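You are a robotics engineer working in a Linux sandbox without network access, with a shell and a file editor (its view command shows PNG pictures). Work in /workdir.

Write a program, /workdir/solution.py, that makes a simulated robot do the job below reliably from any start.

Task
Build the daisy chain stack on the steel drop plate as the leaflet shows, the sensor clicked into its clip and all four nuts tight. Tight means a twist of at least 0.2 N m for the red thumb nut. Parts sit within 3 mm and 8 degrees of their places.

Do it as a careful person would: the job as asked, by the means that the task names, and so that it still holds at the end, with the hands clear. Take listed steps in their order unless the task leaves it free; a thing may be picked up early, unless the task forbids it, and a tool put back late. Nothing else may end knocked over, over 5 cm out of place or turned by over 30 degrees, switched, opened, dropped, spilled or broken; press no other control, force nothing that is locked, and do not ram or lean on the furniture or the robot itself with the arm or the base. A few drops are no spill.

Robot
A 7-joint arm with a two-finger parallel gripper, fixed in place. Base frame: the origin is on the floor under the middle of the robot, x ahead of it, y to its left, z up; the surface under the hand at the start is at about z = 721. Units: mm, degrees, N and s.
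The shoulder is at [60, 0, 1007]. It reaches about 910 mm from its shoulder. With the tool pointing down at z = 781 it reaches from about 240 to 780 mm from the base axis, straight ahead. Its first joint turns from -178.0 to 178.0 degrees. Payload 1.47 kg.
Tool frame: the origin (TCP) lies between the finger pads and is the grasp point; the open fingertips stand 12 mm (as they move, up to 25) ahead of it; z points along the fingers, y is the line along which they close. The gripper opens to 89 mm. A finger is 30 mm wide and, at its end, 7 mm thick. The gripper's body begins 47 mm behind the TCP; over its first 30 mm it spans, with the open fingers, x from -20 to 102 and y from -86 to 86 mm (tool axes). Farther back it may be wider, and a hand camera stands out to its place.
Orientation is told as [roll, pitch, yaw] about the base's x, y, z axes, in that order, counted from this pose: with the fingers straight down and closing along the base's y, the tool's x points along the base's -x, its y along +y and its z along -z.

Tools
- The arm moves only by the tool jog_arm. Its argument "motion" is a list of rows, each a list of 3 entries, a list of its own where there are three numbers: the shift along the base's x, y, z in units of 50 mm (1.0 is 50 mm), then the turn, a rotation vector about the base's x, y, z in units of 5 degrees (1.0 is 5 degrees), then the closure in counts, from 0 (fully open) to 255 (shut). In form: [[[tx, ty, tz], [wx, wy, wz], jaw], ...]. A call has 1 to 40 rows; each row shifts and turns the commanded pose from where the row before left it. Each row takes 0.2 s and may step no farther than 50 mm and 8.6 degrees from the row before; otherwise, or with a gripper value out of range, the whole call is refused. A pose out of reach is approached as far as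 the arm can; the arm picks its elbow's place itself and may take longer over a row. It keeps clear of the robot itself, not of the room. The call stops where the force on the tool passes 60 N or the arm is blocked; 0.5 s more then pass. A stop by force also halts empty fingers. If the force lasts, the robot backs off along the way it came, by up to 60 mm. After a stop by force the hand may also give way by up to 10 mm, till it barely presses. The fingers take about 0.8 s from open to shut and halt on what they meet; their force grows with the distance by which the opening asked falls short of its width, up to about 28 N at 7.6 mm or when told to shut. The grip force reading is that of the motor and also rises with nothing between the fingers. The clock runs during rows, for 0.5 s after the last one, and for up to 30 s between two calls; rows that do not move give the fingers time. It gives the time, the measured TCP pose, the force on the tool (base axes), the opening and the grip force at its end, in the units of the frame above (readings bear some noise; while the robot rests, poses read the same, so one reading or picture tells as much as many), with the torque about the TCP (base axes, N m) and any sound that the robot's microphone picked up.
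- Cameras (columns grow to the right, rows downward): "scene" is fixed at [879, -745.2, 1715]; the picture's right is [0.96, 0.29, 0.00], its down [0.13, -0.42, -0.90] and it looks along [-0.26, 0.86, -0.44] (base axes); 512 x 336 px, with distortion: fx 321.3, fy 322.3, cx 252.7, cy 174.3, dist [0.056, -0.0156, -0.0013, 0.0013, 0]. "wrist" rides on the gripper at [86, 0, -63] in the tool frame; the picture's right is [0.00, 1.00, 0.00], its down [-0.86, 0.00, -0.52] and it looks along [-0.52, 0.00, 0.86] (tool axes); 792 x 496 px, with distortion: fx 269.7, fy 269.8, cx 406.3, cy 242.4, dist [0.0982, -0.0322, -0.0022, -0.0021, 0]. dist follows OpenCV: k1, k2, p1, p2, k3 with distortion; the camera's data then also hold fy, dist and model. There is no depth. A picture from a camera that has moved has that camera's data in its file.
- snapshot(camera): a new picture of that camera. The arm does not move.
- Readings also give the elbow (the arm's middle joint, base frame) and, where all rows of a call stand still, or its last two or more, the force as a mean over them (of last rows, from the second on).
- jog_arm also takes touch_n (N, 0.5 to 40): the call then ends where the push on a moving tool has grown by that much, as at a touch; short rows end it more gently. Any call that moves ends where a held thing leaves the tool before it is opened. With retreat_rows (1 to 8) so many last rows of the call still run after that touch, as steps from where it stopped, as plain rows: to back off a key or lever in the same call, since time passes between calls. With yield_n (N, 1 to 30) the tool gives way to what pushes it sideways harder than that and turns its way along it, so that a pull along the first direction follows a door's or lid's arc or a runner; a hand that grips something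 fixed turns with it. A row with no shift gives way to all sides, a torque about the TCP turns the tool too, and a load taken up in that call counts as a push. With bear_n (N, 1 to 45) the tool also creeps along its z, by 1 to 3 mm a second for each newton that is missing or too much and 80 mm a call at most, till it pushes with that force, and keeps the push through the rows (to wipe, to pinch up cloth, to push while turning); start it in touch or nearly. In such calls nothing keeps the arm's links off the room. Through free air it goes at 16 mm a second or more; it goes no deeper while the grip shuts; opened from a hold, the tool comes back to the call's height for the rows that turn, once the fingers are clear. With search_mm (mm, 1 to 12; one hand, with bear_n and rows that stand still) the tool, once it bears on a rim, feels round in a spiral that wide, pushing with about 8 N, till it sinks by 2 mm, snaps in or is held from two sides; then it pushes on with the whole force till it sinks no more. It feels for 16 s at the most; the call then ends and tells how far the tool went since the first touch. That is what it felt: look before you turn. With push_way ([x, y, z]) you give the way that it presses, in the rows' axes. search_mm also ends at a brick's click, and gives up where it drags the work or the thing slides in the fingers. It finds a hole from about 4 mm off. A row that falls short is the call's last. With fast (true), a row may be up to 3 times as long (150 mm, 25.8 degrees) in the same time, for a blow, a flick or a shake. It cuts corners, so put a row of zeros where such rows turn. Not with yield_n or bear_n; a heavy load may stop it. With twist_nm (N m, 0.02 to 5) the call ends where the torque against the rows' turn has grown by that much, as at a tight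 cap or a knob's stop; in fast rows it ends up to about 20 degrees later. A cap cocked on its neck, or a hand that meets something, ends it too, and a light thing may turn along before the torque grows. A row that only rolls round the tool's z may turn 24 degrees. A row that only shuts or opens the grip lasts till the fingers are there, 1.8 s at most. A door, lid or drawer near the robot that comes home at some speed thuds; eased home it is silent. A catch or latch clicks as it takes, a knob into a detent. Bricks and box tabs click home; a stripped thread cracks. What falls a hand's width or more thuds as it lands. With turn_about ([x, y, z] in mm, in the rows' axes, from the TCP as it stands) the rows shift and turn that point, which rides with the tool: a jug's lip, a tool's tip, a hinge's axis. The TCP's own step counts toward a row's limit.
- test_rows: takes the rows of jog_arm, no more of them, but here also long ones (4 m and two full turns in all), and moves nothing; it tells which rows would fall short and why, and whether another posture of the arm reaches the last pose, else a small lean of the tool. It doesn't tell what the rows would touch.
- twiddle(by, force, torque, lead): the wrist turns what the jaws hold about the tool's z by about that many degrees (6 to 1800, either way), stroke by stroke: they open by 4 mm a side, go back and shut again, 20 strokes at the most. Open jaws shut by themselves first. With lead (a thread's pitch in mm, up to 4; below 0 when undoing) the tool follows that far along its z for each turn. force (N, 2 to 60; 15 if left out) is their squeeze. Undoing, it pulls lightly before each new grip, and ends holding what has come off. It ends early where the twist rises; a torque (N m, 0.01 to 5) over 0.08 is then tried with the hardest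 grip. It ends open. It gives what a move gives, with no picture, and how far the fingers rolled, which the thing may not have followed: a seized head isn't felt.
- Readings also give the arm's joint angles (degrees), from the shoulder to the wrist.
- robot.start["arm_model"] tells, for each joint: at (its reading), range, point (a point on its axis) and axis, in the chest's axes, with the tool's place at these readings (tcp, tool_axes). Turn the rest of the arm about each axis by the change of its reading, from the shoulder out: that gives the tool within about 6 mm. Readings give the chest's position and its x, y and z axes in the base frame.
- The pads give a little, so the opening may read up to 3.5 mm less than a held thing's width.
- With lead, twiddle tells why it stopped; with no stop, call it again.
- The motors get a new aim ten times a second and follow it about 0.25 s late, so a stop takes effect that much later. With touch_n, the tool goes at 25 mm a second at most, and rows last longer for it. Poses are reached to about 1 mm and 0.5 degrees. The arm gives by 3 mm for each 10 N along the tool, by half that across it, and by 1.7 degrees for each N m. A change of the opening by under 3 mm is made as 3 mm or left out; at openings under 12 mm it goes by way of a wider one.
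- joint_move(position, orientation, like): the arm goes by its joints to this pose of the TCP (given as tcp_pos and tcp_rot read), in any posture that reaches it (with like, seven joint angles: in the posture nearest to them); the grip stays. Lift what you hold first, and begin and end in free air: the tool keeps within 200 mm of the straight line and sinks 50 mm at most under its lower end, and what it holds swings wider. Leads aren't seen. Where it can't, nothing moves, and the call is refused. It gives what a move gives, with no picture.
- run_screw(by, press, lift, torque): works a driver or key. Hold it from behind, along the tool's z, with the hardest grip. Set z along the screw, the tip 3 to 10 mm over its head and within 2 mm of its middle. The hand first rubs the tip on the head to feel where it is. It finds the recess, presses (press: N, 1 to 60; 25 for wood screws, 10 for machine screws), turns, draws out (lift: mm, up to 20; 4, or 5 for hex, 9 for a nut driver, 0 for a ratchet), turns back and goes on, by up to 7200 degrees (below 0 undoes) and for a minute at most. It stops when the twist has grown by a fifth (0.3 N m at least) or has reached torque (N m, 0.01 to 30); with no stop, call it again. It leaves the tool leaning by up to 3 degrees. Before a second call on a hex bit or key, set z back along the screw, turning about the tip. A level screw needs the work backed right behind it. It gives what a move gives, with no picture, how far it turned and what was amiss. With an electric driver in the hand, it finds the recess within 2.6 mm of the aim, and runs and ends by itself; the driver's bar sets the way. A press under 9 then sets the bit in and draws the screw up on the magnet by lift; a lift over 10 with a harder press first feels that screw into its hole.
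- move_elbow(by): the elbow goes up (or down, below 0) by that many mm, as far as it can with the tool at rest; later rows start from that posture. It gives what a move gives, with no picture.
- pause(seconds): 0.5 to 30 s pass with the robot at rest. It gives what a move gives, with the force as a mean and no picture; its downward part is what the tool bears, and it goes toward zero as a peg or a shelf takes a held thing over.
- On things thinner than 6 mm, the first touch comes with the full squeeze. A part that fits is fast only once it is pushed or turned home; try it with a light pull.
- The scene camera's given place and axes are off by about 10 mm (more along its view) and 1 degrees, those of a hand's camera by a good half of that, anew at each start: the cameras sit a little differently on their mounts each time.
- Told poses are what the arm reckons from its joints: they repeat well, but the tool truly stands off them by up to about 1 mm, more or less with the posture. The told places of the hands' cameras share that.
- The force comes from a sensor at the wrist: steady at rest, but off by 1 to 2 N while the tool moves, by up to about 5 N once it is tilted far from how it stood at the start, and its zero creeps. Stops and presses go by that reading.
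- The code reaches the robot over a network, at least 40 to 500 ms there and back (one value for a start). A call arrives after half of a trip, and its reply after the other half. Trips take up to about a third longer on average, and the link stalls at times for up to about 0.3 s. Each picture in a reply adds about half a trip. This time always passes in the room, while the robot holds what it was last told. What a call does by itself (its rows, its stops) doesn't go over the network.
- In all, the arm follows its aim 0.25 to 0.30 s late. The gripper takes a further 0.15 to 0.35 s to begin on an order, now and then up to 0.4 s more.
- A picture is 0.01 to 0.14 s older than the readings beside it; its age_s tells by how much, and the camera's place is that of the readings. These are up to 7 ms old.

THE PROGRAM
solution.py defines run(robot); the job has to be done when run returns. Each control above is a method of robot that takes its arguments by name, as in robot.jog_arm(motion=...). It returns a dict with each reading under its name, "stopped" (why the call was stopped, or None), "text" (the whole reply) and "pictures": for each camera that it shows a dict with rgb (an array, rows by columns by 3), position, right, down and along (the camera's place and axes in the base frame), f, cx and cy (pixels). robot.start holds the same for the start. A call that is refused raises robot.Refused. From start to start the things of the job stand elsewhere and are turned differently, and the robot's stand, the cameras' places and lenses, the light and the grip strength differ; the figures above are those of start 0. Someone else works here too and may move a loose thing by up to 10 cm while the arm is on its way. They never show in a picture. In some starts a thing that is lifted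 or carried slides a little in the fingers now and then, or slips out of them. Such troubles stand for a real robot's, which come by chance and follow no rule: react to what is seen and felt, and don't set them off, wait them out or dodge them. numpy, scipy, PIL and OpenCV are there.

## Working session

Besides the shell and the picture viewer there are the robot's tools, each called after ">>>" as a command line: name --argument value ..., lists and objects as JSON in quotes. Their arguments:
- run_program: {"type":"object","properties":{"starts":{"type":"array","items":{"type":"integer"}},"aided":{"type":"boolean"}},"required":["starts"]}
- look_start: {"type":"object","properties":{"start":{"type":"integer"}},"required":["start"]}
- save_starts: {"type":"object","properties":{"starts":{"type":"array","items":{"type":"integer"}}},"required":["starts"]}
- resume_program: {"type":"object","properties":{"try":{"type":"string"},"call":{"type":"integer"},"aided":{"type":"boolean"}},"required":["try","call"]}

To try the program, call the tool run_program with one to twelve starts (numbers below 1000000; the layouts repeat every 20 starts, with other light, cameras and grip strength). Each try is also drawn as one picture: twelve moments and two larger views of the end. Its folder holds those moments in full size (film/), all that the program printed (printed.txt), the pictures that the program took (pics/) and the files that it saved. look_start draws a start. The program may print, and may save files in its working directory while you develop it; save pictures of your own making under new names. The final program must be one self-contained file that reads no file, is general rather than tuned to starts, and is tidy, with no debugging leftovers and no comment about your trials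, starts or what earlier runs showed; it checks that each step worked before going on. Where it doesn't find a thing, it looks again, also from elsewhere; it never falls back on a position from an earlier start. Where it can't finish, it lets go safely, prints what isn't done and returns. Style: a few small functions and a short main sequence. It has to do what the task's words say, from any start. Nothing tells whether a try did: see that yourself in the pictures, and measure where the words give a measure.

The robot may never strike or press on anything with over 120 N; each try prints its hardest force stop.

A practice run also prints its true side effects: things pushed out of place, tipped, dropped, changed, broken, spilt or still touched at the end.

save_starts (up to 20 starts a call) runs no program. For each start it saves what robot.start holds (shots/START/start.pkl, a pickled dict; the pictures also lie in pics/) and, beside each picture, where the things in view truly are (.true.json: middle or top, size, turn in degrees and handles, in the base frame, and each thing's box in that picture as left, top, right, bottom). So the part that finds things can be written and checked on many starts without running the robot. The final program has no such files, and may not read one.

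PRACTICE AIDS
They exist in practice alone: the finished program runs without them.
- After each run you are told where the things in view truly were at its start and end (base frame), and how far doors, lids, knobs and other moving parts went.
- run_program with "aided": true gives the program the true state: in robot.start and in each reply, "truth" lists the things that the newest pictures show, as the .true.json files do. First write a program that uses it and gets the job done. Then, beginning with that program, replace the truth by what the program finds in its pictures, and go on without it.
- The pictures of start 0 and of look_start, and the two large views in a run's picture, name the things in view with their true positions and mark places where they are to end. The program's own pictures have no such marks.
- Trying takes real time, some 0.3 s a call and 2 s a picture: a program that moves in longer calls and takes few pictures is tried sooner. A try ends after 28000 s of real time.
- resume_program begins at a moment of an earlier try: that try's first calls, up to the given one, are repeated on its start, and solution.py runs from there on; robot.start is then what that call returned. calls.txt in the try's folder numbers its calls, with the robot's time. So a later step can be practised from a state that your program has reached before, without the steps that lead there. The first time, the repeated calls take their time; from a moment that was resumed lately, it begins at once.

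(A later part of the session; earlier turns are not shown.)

```bash
cd /workdir && cat src/a_shapes.py src/b_views.py
```

```text
"""Builds the daisy chain stack on the steel drop plate.

The wrist camera finds each thing by matching a solid model of it to the edges in several
pictures; parts are then lowered into place by feel. Units: mm, degrees, N, N m.
"""
from copy import copy
from dataclasses import dataclass, replace
from functools import cache, cached_property
from itertools import combinations, cycle, pairwise, product

import cv2
import numpy as np
from scipy import ndimage
from scipy.optimize import least_squares
from scipy.spatial.transform import Rotation

# ---------------------------------------------------------------- geometry

UP = np.array([0.0, 0.0, 1.0])
SHOULDER = np.array([60.0, 0.0, 1007.0])
CAMERA = np.array([86.0, 0.0, -63.0])  # in the tool frame
NOMINAL_BENCH = 721.0
GAP = 16  # how much wider than a part the fingers open


def turn(axes, angles):
    return Rotation.from_euler(axes, angles, degrees=True).as_matrix()


def spin(vector):
    return Rotation.from_rotvec(vector, degrees=True).as_matrix()


def wrap(angle):
    return (angle + 180) % 360 - 180


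def nearest_turn(angle, other):
    """The angle, give or take full turns, that is nearest to the other."""
    return other + wrap(angle - other)


def angle_of(axes, others):
    return np.degrees(np.arccos(np.clip((np.trace(axes.T @ others) - 1) / 2, -1, 1)))


def heading(vector):
    return np.degrees(np.arctan2(vector[1], vector[0]))


def azimuth(point):
    return heading(point - SHOULDER)


def radius(point):
    return np.hypot(*(point - SHOULDER)[:2])


def polar(distance, angle, z):
    return SHOULDER * [1, 1, 0] + turn("z", angle)[:, 0] * distance + UP * z


def hand(facing, lean=0.0):
    """Tool axes with the camera's side toward `facing` and the fingers leaning that way."""
    return turn("yz", [-lean, facing]) @ np.diag([1.0, -1.0, -1.0])


def hand_angles(axes):
    return wrap(heading(axes[:, 1]) + 90), heading([-axes[2, 2], axes[2, 0]])


def grid(centre, half, step):
    """A level square of points."""
    x, y = np.meshgrid(*[np.arange(-half, half + step / 2, step)] * 2)
    return centre + np.stack([x, y, 0 * x], -1)


def tip_reach(opening):
    """How far the fingertips stand ahead of the TCP."""
    return 25.2 - 0.0027 * (opening - 19) ** 2


def finger_points(opening):
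    """Points on the finger on the tool's +y side."""
    return np.array([(x, opening / 2 + out * np.interp(back, [0, 35, 45, 57], [7, 13, 21, 33]),
                      tip_reach(opening) - back)
                     for back, x, out in product(range(0, 70, 6), range(-15, 16, 6), (0, 1))])


@cache
def hand_points(opening):
    """Points on the fingers, open and shut on a part, and on the body, camera and wrist."""
    fingers = [finger_points(width) * [1, side, 1]
               for width in (opening, opening - GAP + 2) for side in (1, -1)]
    body = [(x, y * np.interp(-z, [40, 60], [62, 84]), z) for x, y, z in product(
        range(-20, 21, 8), np.linspace(-1, 1, 23), range(-40, -130, -8))
            if z == -40 or abs(x) == 20 or abs(y) == 1]
    camera = [*product(range(26, 104, 7), range(-56, 57, 7), [-57])]
    wrist = [(56 * np.cos(w), 56 * np.sin(w), z)
             for w in np.radians(range(0, 360, 8)) for z in range(-92, -260, -7)]
    return np.vstack([*fingers, body, camera, wrist])


# ---------------------------------------------------------------- the things

def box(x, y, low, high, length, width):
    return "box", x, y, low, high, length / 2, width / 2


def rod(x, y, low, high, diameter):
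    return "rod", x, y, low, high, diameter / 2, diameter / 2


@dataclass(frozen=True, eq=False)
class Kind:
    """A sort of thing. Its solids are measured from the middle of its foot."""
    name: str
    solids: list  # the first one has the colour
    hue: tuple  # range in degrees; None for bare metal
    height: float
    grip_at: float = 0.0  # height of the point by which it is held
    covers: tuple = ()  # solids of other things that sit on it


HOLES = [(-56, 29), (56, 29), (-56, -29), (56, -29)]
CHIPS = [*product((-36, -18, 0, 18, 36), (-21, 21)), *product((-50, -31, 31, 50), (0,))]
BOARD_SOLIDS = ([box(0, 0, 0, 1.6, 132, 77), box(0, 0, 1.6, 16.6, 32, 13)]
                + [box(x, y, 2.2, 2.2, 12, 12) for x, y in CHIPS]
                + [rod(x, y, 1.6, 1.6, 8) for x, y in HOLES])
STACK_X, CLIP_X, PLATE_TOP, CLIP_TOP, POST_TOP = -16.0, 78.75, 14.0, 19.8, 60.6
POSTS = [(STACK_X + x, y) for x, y in HOLES]
CLIP_SIZES = [(PLATE_TOP, CLIP_TOP, 22.7, 22.7), (CLIP_TOP, CLIP_TOP, 18.3, 18.3)]
PLATE_SOLIDS = ([box(CLIP_X, 0, *size) for size in CLIP_SIZES]
                + [box(0, 0, PLATE_TOP, PLATE_TOP, 189, 101.5)]
                + [rod(x, y, PLATE_TOP, 58, 5.8) for x, y in POSTS]
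                + [rod(x, y, POST_TOP, POST_TOP, 4.4) for x, y in POSTS])

GOLD = (25, 65)
PLATE = Kind("steel drop plate", PLATE_SOLIDS, GOLD, POST_TOP)
CLIP = Kind("clip", [box(0, 0, *size) for size in CLIP_SIZES], GOLD, CLIP_TOP)
SENSOR = Kind("sensor", [box(0, 0, 0, 20, 16, 16), rod(0, 0, 20, 24, 5.5)], (245, 315), 24, 14)
SILVER = Kind("silver spacer", [rod(0, 0, 0, 12, 13.8), rod(0, 0, 12, 12, 7)], None, 12, 6)
BRASS = Kind("brass spacer", [rod(0, 0, 0, 24, 13.8), rod(0, 0, 24, 24, 7)], GOLD, 24, 12)
GREEN = Kind("green board", BOARD_SOLIDS, (95, 175), 16.6, 10)
BLUE = Kind("blue board", BOARD_SOLIDS, (195, 240), 16.6, 10)
NUT = Kind("thumb nut", [rod(0, 0, 5, 15, 24.2), rod(0, 0, 15, 15, 6.8), rod(0, 0, 0, 5, 13)],
           (-25, 22), 15, 9)
BOARDS = (GREEN, BLUE)


@dataclass(eq=False)
class Thing:
    kind: Kind
    axes: np.ndarray
    foot: np.ndarray
    score: float = 0.0

    def at(self, points):
        """Base-frame place of points given in the thing's own frame."""
        return self.foot + np.asarray(points) @ self.axes.T

    def local(self, points):
        return (points - self.foot) @ self.axes

    @property
    def middle(self):
        return self.at(UP * self.kind.height / 2)

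    @property
    def upright(self):
        return self.axes[2, 2] > 0.97

    def same_as(self, other):
        return self.kind is other.kind and np.linalg.norm(self.middle - other.middle) < 11

    def seen_from(self, origin, axes):
        return replace(self, axes=axes.T @ self.axes, foot=(self.foot - origin) @ axes)

    def carried_by(self, origin, axes):
        return replace(self, axes=axes @ self.axes, foot=origin + axes @ self.foot)

    def distance(self, points):
        """How far each of the points is from the thing."""
        local, gaps = self.local(np.atleast_2d(points)), []
        for shape, x, y, _, high, a, b in [*self.kind.solids, *self.kind.covers]:
            off = abs(local[:, :2] - [x, y])
            side = np.hypot(*off.T) - a if shape == "rod" else np.hypot(*(off - [a, b]).clip(0).T)
            gaps.append(np.hypot(side.clip(0), (abs(local[:, 2] - high / 2) - high / 2).clip(0)))
        return np.min(gaps, 0)


def filling(solid):
    """Points spread through a solid."""
    _, x, y, low, high, a, b = solid
    ring = [(np.cos(w), np.sin(w)) for w in np.radians(np.arange(0, 360, 15))]
    return np.array([(x + 0.85 * a * c, y + 0.85 * b * s, z)
                     for c, s in ring for z in np.linspace(low, high, 4)[1:]])


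def hidden(solids, points, eye):
    """Which of the points do the solids hide from the eye?"""
    covered = np.zeros(len(points), bool)
    ray = eye - points + 1e-9
    for shape, x, y, low, high, a, b in solids:
        if high - low < 1:
            continue
        origin = points - [x, y, (low + high) / 2]
        half = np.array([a, b, (high - low) / 2]) - 0.05
        enter, leave = (-np.sign(ray) * half - origin) / ray, (np.sign(ray) * half - origin) / ray
        if shape == "rod":
            square = (ray[:, :2] ** 2).sum(1)
            nearest = -(origin * ray)[:, :2].sum(1) / square
            chord = nearest ** 2 - ((origin[:, :2] ** 2).sum(1) - half[0] ** 2) / square
            chord = np.sign(chord) * np.sqrt(abs(chord))
            enter[:, :2], leave[:, :2] = (nearest - chord)[:, None], (nearest + chord)[:, None]
        covered |= np.maximum(enter.max(1), 0) < leave.min(1)
    return covered


def segment(start, end):
    """Points along a straight edge, each with the edge's direction."""
    way = np.subtract(end, start)
    length = np.linalg.norm(way)
    along = np.linspace(1.5, length - 1.5, int(min(length / 1.5, 30)))[:, None] / length
    return np.hstack([start + along * way, 0 * along + way / length])


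def outline(kind, eye):
    """Points on the edges that the eye sees, and the edges' directions."""
    edges = []
    for shape, x, y, low, high, a, b in kind.solids:
        levels = (low, high) if high - low > 3 else (high,)
        if shape == "box":
            corners = [(x + a, y + b), (x - a, y + b), (x - a, y - b), (x + a, y - b)]
            edges += [segment((*corners[i - 1], z), (*corners[i], z))
                      for i in range(4) for z in levels]
        else:
            w = np.linspace(0, 2 * np.pi, int(max(20, 4 * a)), endpoint=False)
            edges += [np.column_stack([x + a * np.cos(w), y + a * np.sin(w), z + 0 * w,
                                       -np.sin(w), np.cos(w), 0 * w]) for z in levels]
            side = np.arccos(a / max(a, np.hypot(eye[0] - x, eye[1] - y)))
            w = np.arctan2(eye[1] - y, eye[0] - x) + np.array([side, -side])
            corners = zip(x + a * np.cos(w), y + a * np.sin(w))
        if len(levels) == 2:
            edges += [segment((*corner, low), (*corner, high)) for corner in corners]
    edges = np.vstack(edges)
    edges = edges[~hidden([*kind.solids, *kind.covers], edges[:, :3], eye)]
    return edges[:, :3], edges[:, 3:]


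# ---------------------------------------------------------------- pictures

BENCH_TINT = np.array([156.0, 152.0, 136.0], np.float32)  # pictures are balanced to this


def sample(image, pixels):
    """Image values at a list or a 2-D array of pixel positions."""
    if pixels.ndim == 2:
        return sample(image, pixels[None])[0]
    return np.float32(cv2.remap(image, np.float32(pixels), None, cv2.INTER_LINEAR,
                                borderMode=cv2.BORDER_REPLICATE))


class View:
    """One wrist picture. `mount` corrects the camera's told place, `gain` its colours."""

    def __init__(self, picture, screens, mount, gain):
        self.rgb, self.gain = np.asarray(picture["rgb"]), gain
        self.screens = screens  # point clouds of what rides in front of the camera
        self.told_eye = np.array(picture["position"], float)
        self.told_axes = Rotation.from_matrix(
            np.column_stack([picture["right"], picture["down"], picture["along"]])).as_matrix()
        self.focal = np.array([picture["f"], picture.get("fy", picture["f"])])
        self.centre = np.array([picture["cx"], picture["cy"]])
        self.distortion = np.array(picture.get("dist", np.zeros(5)), float)
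        self.masks = {}
        self.correct(mount)

    def correct(self, mount):
        self.eye = self.told_eye + self.told_axes @ mount[:3]
        self.axes = self.told_axes @ spin(mount[3:])

    def without_load(self):
        """The same view, with only the fingers masked."""
        view = copy(self)
        view.screens = self.screens[:2]
        vars(view).pop("window", None)
        return view

    def project(self, points):
        q = (points - self.eye) @ self.axes
        x, y = (q[..., i] / np.maximum(q[..., 2], 1e-3) for i in (0, 1))
        k1, k2, p1, p2, k3 = self.distortion
        r2 = np.minimum(x * x + y * y, 2.6)
        scale = 1 + r2 * (k1 + r2 * (k2 + r2 * k3)) + 2 * (p1 * y + p2 * x)
        flat = np.stack([x * scale + p2 * r2, y * scale + p1 * r2], -1)
        return np.where(r2[..., None] < 2.6, flat * self.focal + self.centre, -99.0)

    @cached_property
    def window(self):
        """The part of the picture that is clear of the gripper."""
        mask = np.zeros(self.rgb.shape[:2], np.uint8)
        mask[4:-50, 4:-4] = 1
        for screen in self.screens:
            pixels = self.project(screen)
            hull = cv2.convexHull(pixels[pixels[:, 0] > -99].astype(np.int32))
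            cv2.fillConvexPoly(mask, hull, 0)
            cv2.polylines(mask, [hull], True, 0, 5)
        return mask

    def shows(self, pixels):
        return sample(self.window, pixels) > 0

    @cached_property
    def image(self):
        return np.int16(cv2.GaussianBlur(self.rgb * self.gain, (0, 0), 0.6) + 0.5)

    @cached_property
    def grain(self):
        """Edge normals as doubled angles: 1000 long on a clear edge, 0 on a plain face."""
        gx, gy = (cv2.Scharr(self.image, cv2.CV_32F, *d) / 32 for d in ((1, 0), (0, 1)))
        xx, yy, xy = (gx * gx).sum(2), (gy * gy).sum(2), (gx * gy).sum(2)
        power = xx + yy + 0.3 * cv2.GaussianBlur(xx + yy, (0, 0), 2) + 25
        return np.int16(1000 * np.dstack([(xx - yy) / power, 2 * xy / power]))

    def coloured(self, hue):
        """Where the picture shows the hue, or no colour at all for None."""
        if hue not in self.masks:
            h, s, v = cv2.split(cv2.cvtColor(np.float32(self.image), cv2.COLOR_RGB2HSV))
            mask = s < 0.3 if hue is None else ((h - hue[0]) % 360 < hue[1] - hue[0]) & (s > 0.3)
            self.masks[hue] = np.uint8(mask & (v > 25))
        return self.masks[hue]

    @cached_property
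    def glints(self):
        """Small colourless things that stand out from what is around them."""
        grey = np.uint8(np.clip(110 * np.log1p(self.image.mean(2) / 30), 0, 255))
        contrast = cv2.absdiff(grey, cv2.medianBlur(grey, 51))
        return (contrast.clip(10, 50) - 10) * self.coloured(None)

    @cached_property
    def bare(self):
        """Where the picture shows the bare bench."""
        ratio = np.log(cv2.GaussianBlur(self.image / BENCH_TINT, (0, 0), 1) + 1e-3)
        light = ratio.mean(2)
        tint = np.linalg.norm(ratio - light[..., None], axis=2)
        plain = cv2.morphologyEx(light, cv2.MORPH_GRADIENT, np.ones((3, 3))) < 0.05
        patches, _ = ndimage.label(ndimage.binary_opening(plain & (tint < 0.06), iterations=2))
        return np.uint8(patches == np.bincount(patches.ravel(), minlength=2)[1:].argmax() + 1)

    def edges_of(self, thing):
        """Visible edge points of a thing: place, pixel, normal and pixels per mm of shift."""
        points, ways = outline(thing.kind, thing.local(self.eye))
        points, ways = thing.at(points), ways @ thing.axes.T
        pixels = self.project(points)
        rates = np.stack([self.project(points + e) - pixels for e in np.eye(3)], -1)
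        ways = np.einsum("nij,nj->ni", rates, ways)
        length = np.linalg.norm(ways, axis=1)
        seen = self.shows(pixels) & (length > 0.2 * np.linalg.norm(rates, axis=(1, 2)))
        normals = ways[seen, ::-1] * [1, -1] / length[seen, None]
        return points[seen], pixels[seen], normals, rates[seen]


def from_above(views, points, layer):
    """layer(view) at the points, for each view; masked where the view doesn't show them."""
    pixels = [view.project(points) for view in views]
    return np.ma.array([sample(layer(view), p) for view, p in zip(views, pixels)],
                       mask=[~view.shows(p) for view, p in zip(views, pixels)])


# ---------------------------------------------------------------- camera calibration

MOUNT_SPREAD = np.array([5, 5, 9, 0.6, 0.6, 0.6])


def features(view):
    """Marks in the picture as seen from above: their rays (camera frame) and descriptors."""
    height = view.eye[2] - NOMINAL_BENCH
    points = grid(view.eye - UP * height, 1.3 * height, height / 300)
    pixels = view.project(points)
    grey = cv2.normalize(cv2.cvtColor(view.rgb, cv2.COLOR_RGB2GRAY), None, 0, 255, cv2.NORM_MINMAX)
    sift = cv2.SIFT_create(1200, contrastThreshold=0.015)
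    inside = ((pixels > 6) & (pixels < np.array(grey.shape[::-1]) - 6)).all(2)
    marks, descriptors = sift.detectAndCompute(np.uint8(sample(grey, pixels)), np.uint8(inside))
    places = points[0, 0] + np.array([(*mark.pt, 0) for mark in marks]) * height / 300
    rays = (places - view.eye) @ view.axes
    return rays / np.linalg.norm(rays, axis=1, keepdims=True), descriptors


def crossings(views, pairs, rays, mount):
    """For pairs of rays: by how much they miss each other, where, and at what angle."""
    for view in views:
        view.correct(mount)
    eyes = np.array([view.eye for view in views])[pairs]
    a, b = np.einsum("nkij,nkj->kni", np.array([view.axes for view in views])[pairs], rays)
    normal, base = np.cross(a, b), eyes[:, 1] - eyes[:, 0]
    sine = np.linalg.norm(normal, axis=1) + 1e-9
    depth = (np.cross(base, b) * normal).sum(1) / sine ** 2
    return (base * normal).sum(1) / sine, eyes[:, 0] + a * depth[:, None], sine


def calibrate(views):
    """The camera's mount error and the bench's height, from marks seen in several views."""
    found = [features(view) for view in views]
    pairs, rays = [], []
    for i, j in combinations(range(len(views)), 2):
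        for best, second in cv2.BFMatcher().knnMatch(found[i][1], found[j][1], k=2):
            if best.distance < 0.7 * second.distance:
                pairs.append((i, j))
                rays.append((found[i][0][best.queryIdx], found[j][0][best.trainIdx]))
    pairs, rays, mount = np.array(pairs), np.array(rays), np.zeros(6)
    miss, places, sine = crossings(views, pairs, rays, mount)
    keep = (abs(miss) < 30) & (sine > 0.15) & (abs(places[:, 2] - NOMINAL_BENCH) < 120)
    pairs, rays = pairs[keep], rays[keep]
    for scale in (5, 1.5, 0.5):
        mount = least_squares(lambda m: np.r_[crossings(views, pairs, rays, m)[0], m / MOUNT_SPREAD],
                              mount, loss="cauchy", f_scale=scale).x
    miss, places, _ = crossings(views, pairs, rays, mount)
    places = places[abs(miss) < 1]

    def area(level):
        return len(np.unique(places[abs(places[:, 2] - level) < 2, :2] // 25, axis=0))

    return mount, max(NOMINAL_BENCH + np.arange(-18, 16.0), key=area) - 1
```

```bash
cd /workdir && cat src/c_find.py src/d_arm.py
```

```text
# ---------------------------------------------------------------- matching models to pictures

FAINT, FAIR, GOOD, SURE = 0.18, 0.23, 0.28, 0.4  # scores of a match
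HANDLED = 1.0  # the score of a part that the hand was just at


def edge_offsets(view, thing, reach):
    """For each edge point: its place, pixels per mm, the real edge's offset and a weight."""
    points, pixels, normals, rates = view.edges_of(thing)
    if len(points) < 8:
        return None
    steps = np.arange(-reach - 1, reach + 1.1, 0.5)
    across = pixels[:, None] + steps[:, None] * normals[:, None]
    along = normals[:, None, ::-1] * [1, -1]
    profile = sum(sample(view.image, across + k * along) for k in (-1, 0, 1)) / 3
    slope, steps = np.linalg.norm(profile[:, 2:] - profile[:, :-2], axis=2), steps[2:-2]
    peak = slope[:, 1:-1] * (slope[:, 1:-1] >= np.maximum(slope[:, :-2], slope[:, 2:]))
    best, row = (np.sqrt(peak) * np.exp(-(steps / reach) ** 2)).argmax(1), np.arange(len(peak))
    a, b, c = (slope[row, best + k] for k in range(3))
    offset = steps[best] + 0.25 * np.clip((c - a) / (2 * b - a - c + 1e-6), -1, 1)
    weight = peak[row, best] ** 2 / (b ** 2 + 144) / (1 + (4 * offset / reach) ** 2)
    return points, np.einsum("ni,nij->nj", normals, rates), offset, weight


def fit(views, things, spread, reaches=(4, 3, 2, 2), mount=None):
    """Moves the things onto the edges in the views; refines the mount, too, if one is given.

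    spread tells how far they may plausibly shift along and turn about the base axes.
    """
    spreads = np.r_[np.tile(spread, len(things)), MOUNT_SPREAD * (mount is not None)] + 1e-4
    per_degree = np.array([1, 1, 1, *np.radians([1, 1, 1])])
    total = np.zeros(len(spreads))
    for reach in reaches:
        normal = np.diag(spreads ** -2.0)
        pull = -normal @ total
        for (i, thing), view in product(enumerate(things), views):
            if edges := edge_offsets(view, thing, reach):
                points, rate, offset, weight = edges
                own = np.c_[rate, np.cross(points - thing.middle, rate)]
                camera = -np.c_[rate @ view.axes, np.cross(points - view.eye, rate) @ view.axes]
                jacobian = np.c_[own * per_degree, camera * per_degree]
                slots = np.r_[6 * i:6 * i + 6, -6:0]
                normal[np.ix_(slots, slots)] += jacobian.T @ (jacobian * weight[:, None])
                pull[slots] += jacobian.T @ (weight * offset)
        step = np.linalg.solve(normal, pull)
        total += step
        for thing, move in zip(things, step.reshape(-1, 6)):
            middle = thing.middle + move[:3]
            thing.axes = spin(move[3:]) @ thing.axes
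            thing.foot = thing.foot + middle - thing.middle
        if mount is not None:
            mount += step[-6:]
            for view in views:
                view.correct(mount)


def edge_match(views, thing, shifts=np.zeros((1, 3))):
    """How well the thing's outline lies on real edges (0 to 1), for each shift of it."""
    total, count = np.zeros(len(shifts)), 20
    for view in views:
        _, pixels, normals, rates = view.edges_of(thing)
        if len(pixels):
            doubled = np.c_[normals[:, 0] ** 2 - normals[:, 1] ** 2, 2 * normals.prod(1)]
            grain = sample(view.grain, pixels + (rates @ shifts.T).transpose(2, 0, 1))
            total += grain.reshape(len(shifts), -1) @ doubled.ravel() / 1000
            count += len(pixels)
    return total / count


def colour_match(views, points, hue):
    """The share of the points that show the hue."""
    share = from_above(views, points, lambda view: view.coloured(hue))
    return share.mean() if share.count() else 0.0


def rate(views, thing):
    """Scores the thing by its outline and its colour."""
    colour = colour_match(views, thing.at(filling(thing.kind.solids[0])), thing.kind.hue)
    thing.score = edge_match(views, thing)[0] * min(1.0, colour / (0.4 if thing.kind.hue else 0.7))
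    return thing.score


def best_pose(views, poses, half, step, plane=np.eye(3)):
    """The best match among the poses, each shifted about along the plane's first two axes."""
    shifts = grid(np.zeros(3), half, step).reshape(-1, 3) @ plane.T
    scores = np.array([edge_match(views, pose, shifts) for pose in poses])
    pose, shift = np.unravel_index(scores.argmax(), scores.shape)
    return replace(poses[pose], foot=poses[pose].foot + shifts[shift], score=scores.max())


def resting_poses(kind, spot, tumbled):
    """The ways a thing may rest at a spot of the bench."""
    if kind is CLIP or kind in BOARDS:
        yaws = range(0, 90, 10) if kind is CLIP else range(0, 180, 3)
        return [Thing(kind, turn("z", yaw), spot) for yaw in yaws]
    _, _, _, low, high, half, _ = kind.solids[0]
    turns = [(0, yaw) for yaw in (range(0, 90, 15) if kind is SENSOR else [0])]
    if tumbled or kind is SENSOR:
        turns += product([90], range(0, 360 if kind in (SENSOR, NUT) else 180, 15))
    if tumbled and kind is NUT:
        turns += [(180, 0), *product([40], range(0, 360, 20))]
    poses = []
    for (tilt, yaw), level in product(turns, (0, 6, PLATE_TOP) if tumbled else (0, 6)):
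        axes, centre = turn("yz", [tilt, yaw]), (low + high) / 2
        height = {0: centre, 40: 11.5, 90: half, 180: high - centre}[tilt]
        poses.append(Thing(kind, axes, spot + UP * (level + height) - axes[:, 2] * centre))
    return poses


def likely_spots(views, kind, centre, half, count):
    """Spots of the bench over which something of the kind's colour and size shows."""
    step = 2.0
    _, _, _, low, high, size, _ = kind.solids[0]
    points = grid(centre, half, step)
    layer = (lambda view: view.coloured(kind.hue)) if kind.hue else (lambda view: view.glints)
    seen = from_above(views, points + UP * (low + high) / 2, layer)
    share = np.float32(seen.sum(0).filled(0) / (seen.count(0) + 0.5))
    near, wide = (cv2.GaussianBlur(share, (0, 0), k * size / step) for k in (0.75, 1.5))
    blob = near if kind in BOARDS else wide if kind is CLIP else near - wide
    peaks = (blob == ndimage.maximum_filter(blob, 7)) & (blob > 0.005)
    return points[peaks][np.argsort(-blob[peaks])[:count]]


def turn_right_way(views, thing):
    """Settles which end of a sensor has the stud and which side of a board the label."""
    if thing.kind is SENSOR and thing.axes[2, 2] < 0.7:
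        other = replace(thing, axes=thing.axes @ turn("x", 180), foot=thing.at(UP * 20))
        stud = filling(SENSOR.solids[1])
        return max(thing, other, key=lambda pose: colour_match(views, pose.at(stud), GOLD))
    if thing.kind in BOARDS:
        other = replace(thing, axes=thing.axes @ turn("z", 180))
        label = np.array([*product(range(-18, 19), (-34.5, -33.5, -32.5), [1.6])])
        return max(thing, other, key=lambda pose: from_above(
            views, pose.at(label), lambda view: view.image[..., 0]).mean())
    return thing


def distinct(things):
    """The best match of each place, the best one first."""
    things = sorted(things, key=lambda thing: -thing.score)
    return [thing for i, thing in enumerate(things) if not any(map(thing.same_as, things[:i]))]


def find(views, kind, centre, half, count, tumbled=False):
    """Things of a kind on the bench around `centre`, the best match first."""
    found = []
    for spot in likely_spots(views, kind, centre, half, count):
        near = [view for view in views if view.shows(view.project(grid(spot, 12, 24))).all()]
        near = sorted(near, key=lambda view: np.linalg.norm(view.eye - spot))[:4]
        if len(near) < 2:
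            continue
        slack = (15, 1.5) if kind in BOARDS else (9, 1)
        thing = best_pose(near[:3], resting_poses(kind, spot, tumbled), *slack)
        thing = turn_right_way(near, thing)
        rise = 3 * (kind is CLIP or kind in BOARDS)
        fit(near, [thing], [3, 3, rise, 0, 0, 5], (3, 2, 2))
        if rate(near, thing) > GOOD:
            plain = kind is SILVER and not thing.upright  # a grey oblong, easily mistaken
            found.append(replace(thing, score=thing.score * (0.7 if plain else 1)))
    return distinct(found)


def settle_plate(views, poses, slack, spread):
    """The plate, fitted and scored, starting from the best of these poses."""
    plate = best_pose(views[-5:], poses, slack, 1)
    fit(views, [plate], spread)
    return replace(plate, score=edge_match(views, plate)[0])


def find_plates(views, kind, centre, half):
    """Where the plate may be, going by its clip or by the sensor in that."""
    plates = []
    for marker, level, count in ((CLIP, 0, 25), (SENSOR, PLATE_TOP, 3)):
        for found in find(views, marker, centre + UP * level, half, count)[:4]:
            turns = [turn("z", heading(found.axes[:, 1]) + side + off)
                     for side in range(0, 360, 90) for off in range(-6, 7)]
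            poses = [Thing(kind, axes, found.foot - axes @ [CLIP_X, 0, level]) for axes in turns]
            plates.append(settle_plate(views, poses, 2, [3, 3, 3, 0, 0, 2]))
    return distinct(plate for plate in plates if plate.score > GOOD)


# ---------------------------------------------------------------- the arm

EASY_REACH = 530


class Mishap(Exception):
    """An attempt went wrong; the step may be tried again."""


class Slip(Mishap):
    def __init__(self, part):
        super().__init__(f"the {part.kind.name} slipped out of the fingers")
        self.part = part


class Arm:
    """The robot, with the pose that it was last told (its aim) and the part that it holds."""

    def __init__(self, robot):
        self.robot, self.jaw, self.sounds = robot, 0, ""
        self.load = None  # the held part, in the tool frame
        self.load_sighting = 0.0  # where it showed in the picture when it was taken
        self.note(robot.start)
        self.forget_aim()

    def note(self, reply):
        self.reply = reply
        self.position = np.array(reply["tcp_pos"], float)
        self.axes = turn("xyz", reply["tcp_rot"]) @ np.diag([-1.0, 1.0, -1.0])
        self.force, self.opening = np.array(reply["force"], float), reply["grip_width"]
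        self.joints, self.twist = reply["joint angles"], reply["torque"][2]
        self.sounds += str(reply.get("heard", ""))

    def forget_aim(self):
        self.aim, self.aim_axes, self.readings = self.position, self.axes, 0

    @property
    def held(self):
        return self.load.carried_by(self.position, self.axes)

    def jog(self, rows, **options):
        """Runs the rows; tells whether they ended early."""
        for first in range(0, len(rows), 40):
            self.note(self.robot.jog_arm(motion=rows[first:first + 40], **options))
            if self.load and (self.opening < 6 or "left the tool" in str(self.reply["stopped"])):
                part, self.load = self.held, None
                self.forget_aim()
                raise Slip(part)
            if self.reply["stopped"]:
                return True
        return False

    def line(self, start, start_axes, end, axes, step):
        """Rows of a straight move, turning the way that keeps the wrist within its range."""
        first, last = np.array(hand_angles(start_axes)), np.array(hand_angles(axes))
        first[0] = nearest_turn(first[0], azimuth(start) - self.joints[6])
        last[0] = nearest_turn(last[0], azimuth(end) if angle_of(start_axes, axes) > 3 else first[0])
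        count = 1 + int(max(np.linalg.norm(end - start) / step,
                            np.linalg.norm(last - first) / max(7.5, step / 6)))
        path = [start_axes, *(hand(*angles) for angles in np.linspace(first, last, count + 1)[1:])]
        turns = [Rotation.from_matrix(b @ a.T).as_rotvec(degrees=True) for a, b in pairwise(path)]
        return [[((end - start) / count / 50).tolist(), (w / 5).tolist(), self.jaw] for w in turns]

    def rows(self, point, axes, step):
        """Rows that lead to a pose; large turns are made where the arm isn't stretched."""
        stops = [(self.aim, self.aim_axes), (point, axes)]
        if angle_of(self.aim_axes, axes) > 30:
            stops[1:1] = [(polar(EASY_REACH, azimuth(place), place[2]), its_axes)
                          for place, its_axes in stops if radius(place) > EASY_REACH + 20]
        return [row for a, b in pairwise(stops) for row in self.line(*a, *b, step)]

    def move(self, point, axes=None, step=40, **guard):
        """Goes to a pose, `step` mm a row; tells whether the guard felt a touch."""
        start, axes = self.aim, hand(*hand_angles(self.aim_axes if axes is None else axes))
        stopped = self.jog(self.rows(point, axes, step), **guard)
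        self.aim, self.aim_axes = point, axes
        if "row's line" in self.reply["text"]:
            way = (point - start) / np.linalg.norm(point - start)
            self.aim = start + way * ((self.position - start) @ way)
        elif stopped or "out of reach" in self.reply["text"]:
            self.forget_aim()
            raise Mishap("the arm didn't get where it was sent")
        elif not guard:
            self.check_aim()
        return stopped

    def check_aim(self):
        """In free air the readings scatter round the aim, so their running mean recovers it."""
        error = self.position - self.aim
        self.readings = 1 if abs(error).max() > 1.3 else min(self.readings + 1, 10)
        self.aim = self.aim + error / self.readings
        if abs(self.axes - self.aim_axes).max() > np.radians(0.8) or self.readings == 1:
            self.aim_axes = self.axes

    def feel(self, distance, force, step=1):
        """Goes up, or down below 0, till it meets that force; tells whether it did."""
        return self.move(self.aim + UP * distance, step=step, touch_n=force)

    def open(self, width):
        self.load, self.jaw = None, int(np.clip(255 * (1 - width / 88.7), 0, 255))
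        self.jog([[[0, 0, 0], [0, 0, 0], self.jaw]])

    def shut(self):
        self.open(0)

    def roll(self, angle, step, **options):
        """Turns the hand clockwise as seen from above; tells whether it ended early."""
        count = int(abs(angle) / step) + 1
        stopped = self.jog([[[0, 0, 0], [0, 0, -angle / count / 5], self.jaw]] * count, **options)
        self.aim_axes = hand(hand_angles(self.axes)[0])
        return stopped

    def can_reach(self, point, axes, height):
        """Can the arm get there by way of that height?"""
        above = np.array([*point[:2], height])
        rows = self.rows(above, axes, 100)
        rows.append([((point - above) / 50).tolist(), [0, 0, 0], self.jaw])
        return "fall short" not in self.robot.test_rows(motion=rows)["text"]

    def raise_elbow(self):
        sideways = turn("z", azimuth(self.position))[:, 1]
        if abs((self.reply["elbow"] - SHOULDER) @ sideways) > 50:
            self.note(self.robot.move_elbow(by=200))

    def go_home(self):
        """Goes to a plain posture high over the bench."""
        angle = float(np.clip(azimuth(self.position), -30, 100))
        self.note(self.robot.joint_move(position=polar(450, angle, 1000).tolist(),
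                                        orientation=[0, 0, wrap(angle - 180)],
                                        like=[angle, -5, 0, 115, 0, 70, 0]))
        self.forget_aim()


def within_reach(point, axes):
    """Is the pose one that the arm takes easily, with its wrist well off the bench?"""
    wrist = point - 247 * axes[:, 2]
    x, y, z = (wrist - SHOULDER) @ axes
    facing, lean = hand_angles(axes)
    side = abs(wrap(facing - azimuth(point)))
    return (np.hypot(z, np.hypot(x, y) - 76) < 630 and radius(wrist) > 190
            and (side < 166 if lean < 42 else 70 < side < 135))
```

```bash
cd /workdir && cat src/e_bench.py
```

```text
# ---------------------------------------------------------------- the bench and what is on it

WORK_HALF = 560  # half the side of the square that is searched
STOCK = {SENSOR: 1, SILVER: 4, GREEN: 1, BRASS: 4, BLUE: 1, NUT: 4}
LEVEL = [2, 2, 0, 0, 0, 2]  # spread of a fit that keeps a thing at its height


class Bench:
    """What is known of the work place, and the ways of looking at it."""

    def __init__(self, arm):
        self.arm, self.z = arm, NOMINAL_BENCH
        self.mount, self.gain = np.zeros(6), np.ones(3, np.float32)
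        self.plate, self.parts = None, []
        self.duds = []  # parts that couldn't be gripped, each with the hand's axes
        self.deck = PLATE_TOP  # height of the stack's top face
        self.cells = self.heights = None
        self.sweep_offsets = cycle([(0, 0), (-60, 12), (50, -10)])

    @property
    def centre(self):
        return polar(480, 45, self.z)

    def under(self, point):
        return np.array([*point[:2], self.z])

    def snap(self):
        arm = self.arm
        screens = [finger_points(arm.opening) * [1, side, 1] for side in (1, -1)]
        if arm.load:
            _, _, _, _, high, a, b = arm.load.kind.solids[0]
            screens.append(arm.load.at([*product((-a, a), (-b, b), (0, high))]))
        return View(arm.robot.snapshot(camera="wrist")["pictures"]["wrist"],
                    [arm.position + screen @ arm.axes.T for screen in screens], self.mount, self.gain)

    def view_from(self, eye, axes):
        self.arm.move(eye - axes @ CAMERA, axes)
        return self.snap()

    def sweep(self):
        """Views of the whole work area, from other places each time."""
        self.arm.open(89)
        self.arm.go_home()
        out, round_by = next(self.sweep_offsets)
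        stops = [(400 + out, angle, 1030, 15) for angle in (90, 65, 40, 15, -10)]
        stops += [(640 - abs(out), angle, 1060, 30) for angle in (0, 22, 44, 66, 88)]
        return [self.view_from(polar(distance, angle + round_by, z), hand(angle + round_by, lean))
                for distance, angle, z, lean in stops]

    def orbit(self, spot):
        """Views of one spot from all sides."""
        turns = [hand(azimuth(spot) + side, lean)
                 for side, lean in ((135, 0), (70, 30), (0, -10), (-70, 30), (-135, 0))]
        return [self.view_from(spot + axes @ [86, 0, -240], axes) for axes in turns]

    def get_to_know(self):
        """Calibrates the camera and finds the plate, the parts and the free room."""
        views = self.sweep() + self.orbit(self.centre)
        self.mount, self.z = calibrate(views)
        cells = grid(polar(540, 45, self.z), 200, 5)
        self.gain *= BENCH_TINT / [np.ma.median(from_above(views, cells, lambda v: v.rgb[..., c]))
                                   for c in range(3)]
        plates = (find_plates(views, PLATE, self.centre, WORK_HALF)
                  or find_plates(self.sweep(), PLATE, self.centre, WORK_HALF))
        if not plates:
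            raise Mishap("the steel drop plate wasn't found")
        self.plate = plates[0]
        self.take_stock(views, BOARDS)
        large = [self.plate, *self.parts]
        fit(views, large, [3, 3, 3, 0, 0, 2], (3, 2, 2, 2, 2), self.mount)
        self.z = np.mean([thing.foot[2] for thing in large if abs(thing.foot[2] - self.plate.foot[2]) < 2])
        self.take_stock(views, (SENSOR, SILVER, BRASS, NUT))
        self.carve(views)

    def touch_plate(self):
        """Sets all heights right by touching the plate with the fingertips."""
        arm, axes, tips = self.arm, hand(azimuth(self.plate.foot)), tip_reach(19)
        arm.open(19)
        for _ in range(3):
            self.travel(self.plate.at([STACK_X, 0, POST_TOP + tips + 8]), axes)
            touched = arm.feel(PLATE_TOP - POST_TOP, 5, 5) or arm.feel(-15, 3)
            error = arm.position[2] - tips - PLATE_TOP - self.z
            views = self.follow_plate(self.plate.foot, axes, (35, -35))
            if touched and abs(error) < 5:
                self.z = self.plate.foot[2] = self.z + error
                self.mount[:3] += error * UP @ views[0].axes
                return
        raise Mishap("the plate wasn't felt where it was seen")

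    def search(self, views, kind, centre, half, count):
        """Things of a kind that lie any way up on the bench or on the stack."""
        deck = self.plate.at([0, 0, self.deck])
        return (find(views, kind, centre, half, count, tumbled=True)
                + [thing for thing in find(views, kind, deck, 100, 8, tumbled=True)
                   if self.plate.distance(self.under(thing.middle)) == 0])

    def take_stock(self, views, kinds):
        for kind in kinds:
            count = 110 if kind is SILVER else 3 * STOCK[kind] + 1
            found = find(views, kind, self.centre, WORK_HALF, count)
            if sum(thing.score > SURE for thing in found) < STOCK[kind] and kind not in BOARDS:
                found = self.search(views, kind, self.centre, WORK_HALF, count)
            self.parts = [part for part in self.parts if part.kind is not kind]
            self.remember(self.loose(found)[:STOCK[kind] + 2])

    def best_guess(self, kind):
        """The part of that kind to try next: of the sure ones, that nearest to the plate."""
        def merit(part):
            return part.score == HANDLED, min(part.score, SURE), -self.plate.distance(part.foot)[0]

        return max((part for part in self.parts if part.kind is kind), key=merit, default=None)

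    def loose(self, things):
        """Those of the things that aren't on the posts or just features of a board."""
        posts = self.plate.at([(x, y, 0) for x, y in POSTS])
        boards = [part for part in self.parts if part.kind in BOARDS]
        kept = []
        for thing in things:
            on_post = np.hypot(*(posts - thing.middle).T[:2]).min() < 8
            doubts = sum(thing.same_as(dud) for dud, _ in self.duds)
            if thing.kind is SILVER:
                doubts += 3 * any(board.distance(self.under(thing.middle)) < 4 for board in boards)
            if not on_post:
                kept.append(replace(thing, score=thing.score * 0.85 ** doubts))
        return distinct(thing for thing in kept if thing.score > FAIR)

    def remember(self, things):
        for thing in things:
            self.parts = [part for part in self.parts if not part.same_as(thing)] + [thing]

    def add_to_stack(self, kind, seat):
        """Notes that a part now covers some of the plate."""
        x, y, z = seat
        covers = [(shape, u + x, v + y, low + z, high + z, a + 1, b + 1)
                  for shape, u, v, low, high, a, b in kind.solids if high > low]
        self.plate.kind = replace(PLATE, covers=(*self.plate.kind.covers, *covers))
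        if kind in BOARDS:
            self.deck = z + kind.solids[0][4]

    def carve(self, views):
        """Maps how high things may stand: a point is free if some view sees bare bench past it."""
        self.cells = grid(self.centre, WORK_HALF, 4)
        self.heights = np.full(self.cells.shape[:2], 200, np.float32)
        for height in (160, 125, 100, 80, 62, 46, 32, 20, 12, 6, 0):
            bare = from_above(views, self.cells + UP * height, lambda view: view.bare)
            self.heights[bare.sum(0).filled(0) > 0.9] = height

    def crowding(self, point, axes, opening):
        """A cost for having the hand there: high near known things, endless out of reach."""
        if not all(within_reach(np.r_[point[:2], z], axes) for z in (point[2], self.clear_height)):
            return np.inf
        points = point + hand_points(round(opening)) @ axes.T
        tops = sample(self.heights, (points - self.cells[0, 0])[:, :2] / 4)
        cost = 0.02 * np.clip((self.z + tops - points[:, 2]) / 6, 0, 1).sum()
        cost += 0.03 * max(0.0, np.hypot(*(points - SHOULDER).T[:2]).max() - 720)
        for thing in [self.plate, *self.parts]:
            low = points[points[:, 2] < thing.foot[2] + thing.kind.height + 9]
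            gap = thing.distance(low).min(initial=9)
            cost += 0.3 * (9 - gap) ** 2 + 15 * max(0.0, 4 - gap)
        return cost

    def free_spots(self, room):
        """Spots of bare bench in easy reach, with about that much room round them."""
        gaps = 4 * ndimage.distance_transform_edt(self.heights == 0)[::6, ::6].ravel()
        spots = np.array([self.under(cell) for cell in self.cells[::6, ::6].reshape(-1, 3)])
        for thing in [self.plate, *self.parts]:
            gaps = np.minimum(gaps, thing.distance(spots))
        awkward = np.array([max(0, abs(radius(spot) - 470) - 120) for spot in spots])
        way = np.linalg.norm(spots - self.arm.position, axis=1)
        return spots[np.argsort((room - gaps).clip(0) + 0.3 * awkward + 0.01 * way)[:12]]

    @property
    def clear_height(self):
        load = self.arm.load
        return self.z + (150 if load and load.kind in BOARDS else 115)

    def choose(self, poses):
        """Of the poses (cost, point, axes, opening), the reachable one that has most room."""
        costs = [cost + self.crowding(*pose) for cost, *pose in poses]
        for best in np.argsort(costs)[:30]:
            _, point, axes, _ = poses[best]
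            if costs[best] < np.inf and self.arm.can_reach(point, axes, self.clear_height):
                return point, axes
        raise Mishap("it is out of reach")

    def rise(self):
        if self.arm.aim[2] < self.clear_height - 3:
            self.arm.move(np.array([*self.arm.aim[:2], self.clear_height]), step=25)

    def travel(self, point, axes):
        """Goes to a pose over the top of everything."""
        self.rise()
        self.arm.move(np.array([*point[:2], max(point[2], self.clear_height)]), axes)
        if point[2] < self.clear_height:
            self.arm.move(point, step=20)

    def look_at(self, spot, axes, sides):
        """Views from over a spot, with the hand that far to its sides."""
        views = []
        for side in sides:
            angle = azimuth(spot) + np.degrees(side / radius(spot))
            self.travel(polar(radius(spot), angle, self.clear_height), axes)
            views.append(self.snap())
        return views

    def refit_plate(self, views):
        poses = [replace(self.plate, axes=self.plate.axes @ turn("z", off)) for off in range(-4, 5)]
        return settle_plate(views, poses, 6, LEVEL)

    def follow_plate(self, spot, axes, sides):
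        """Brings the plate's pose up to date; it is loose and may have been moved."""
        views = self.look_at(spot, axes, sides)
        plate, last = self.refit_plate(views), self.plate.foot
        for sides in ((130, 0, -130), (-200, -70, 70, 200)):
            if plate.score < GOOD:
                views = self.look_at(last, hand(azimuth(last), 20), sides)
                plate = distinct([self.refit_plate(views),
                                  *find_plates(views, self.plate.kind, last, 260)])[0]
        if plate.score < FAIR:
            raise Mishap("the plate is out of sight")
        self.plate = replace(plate, foot=self.under(plate.foot))
        return views
```

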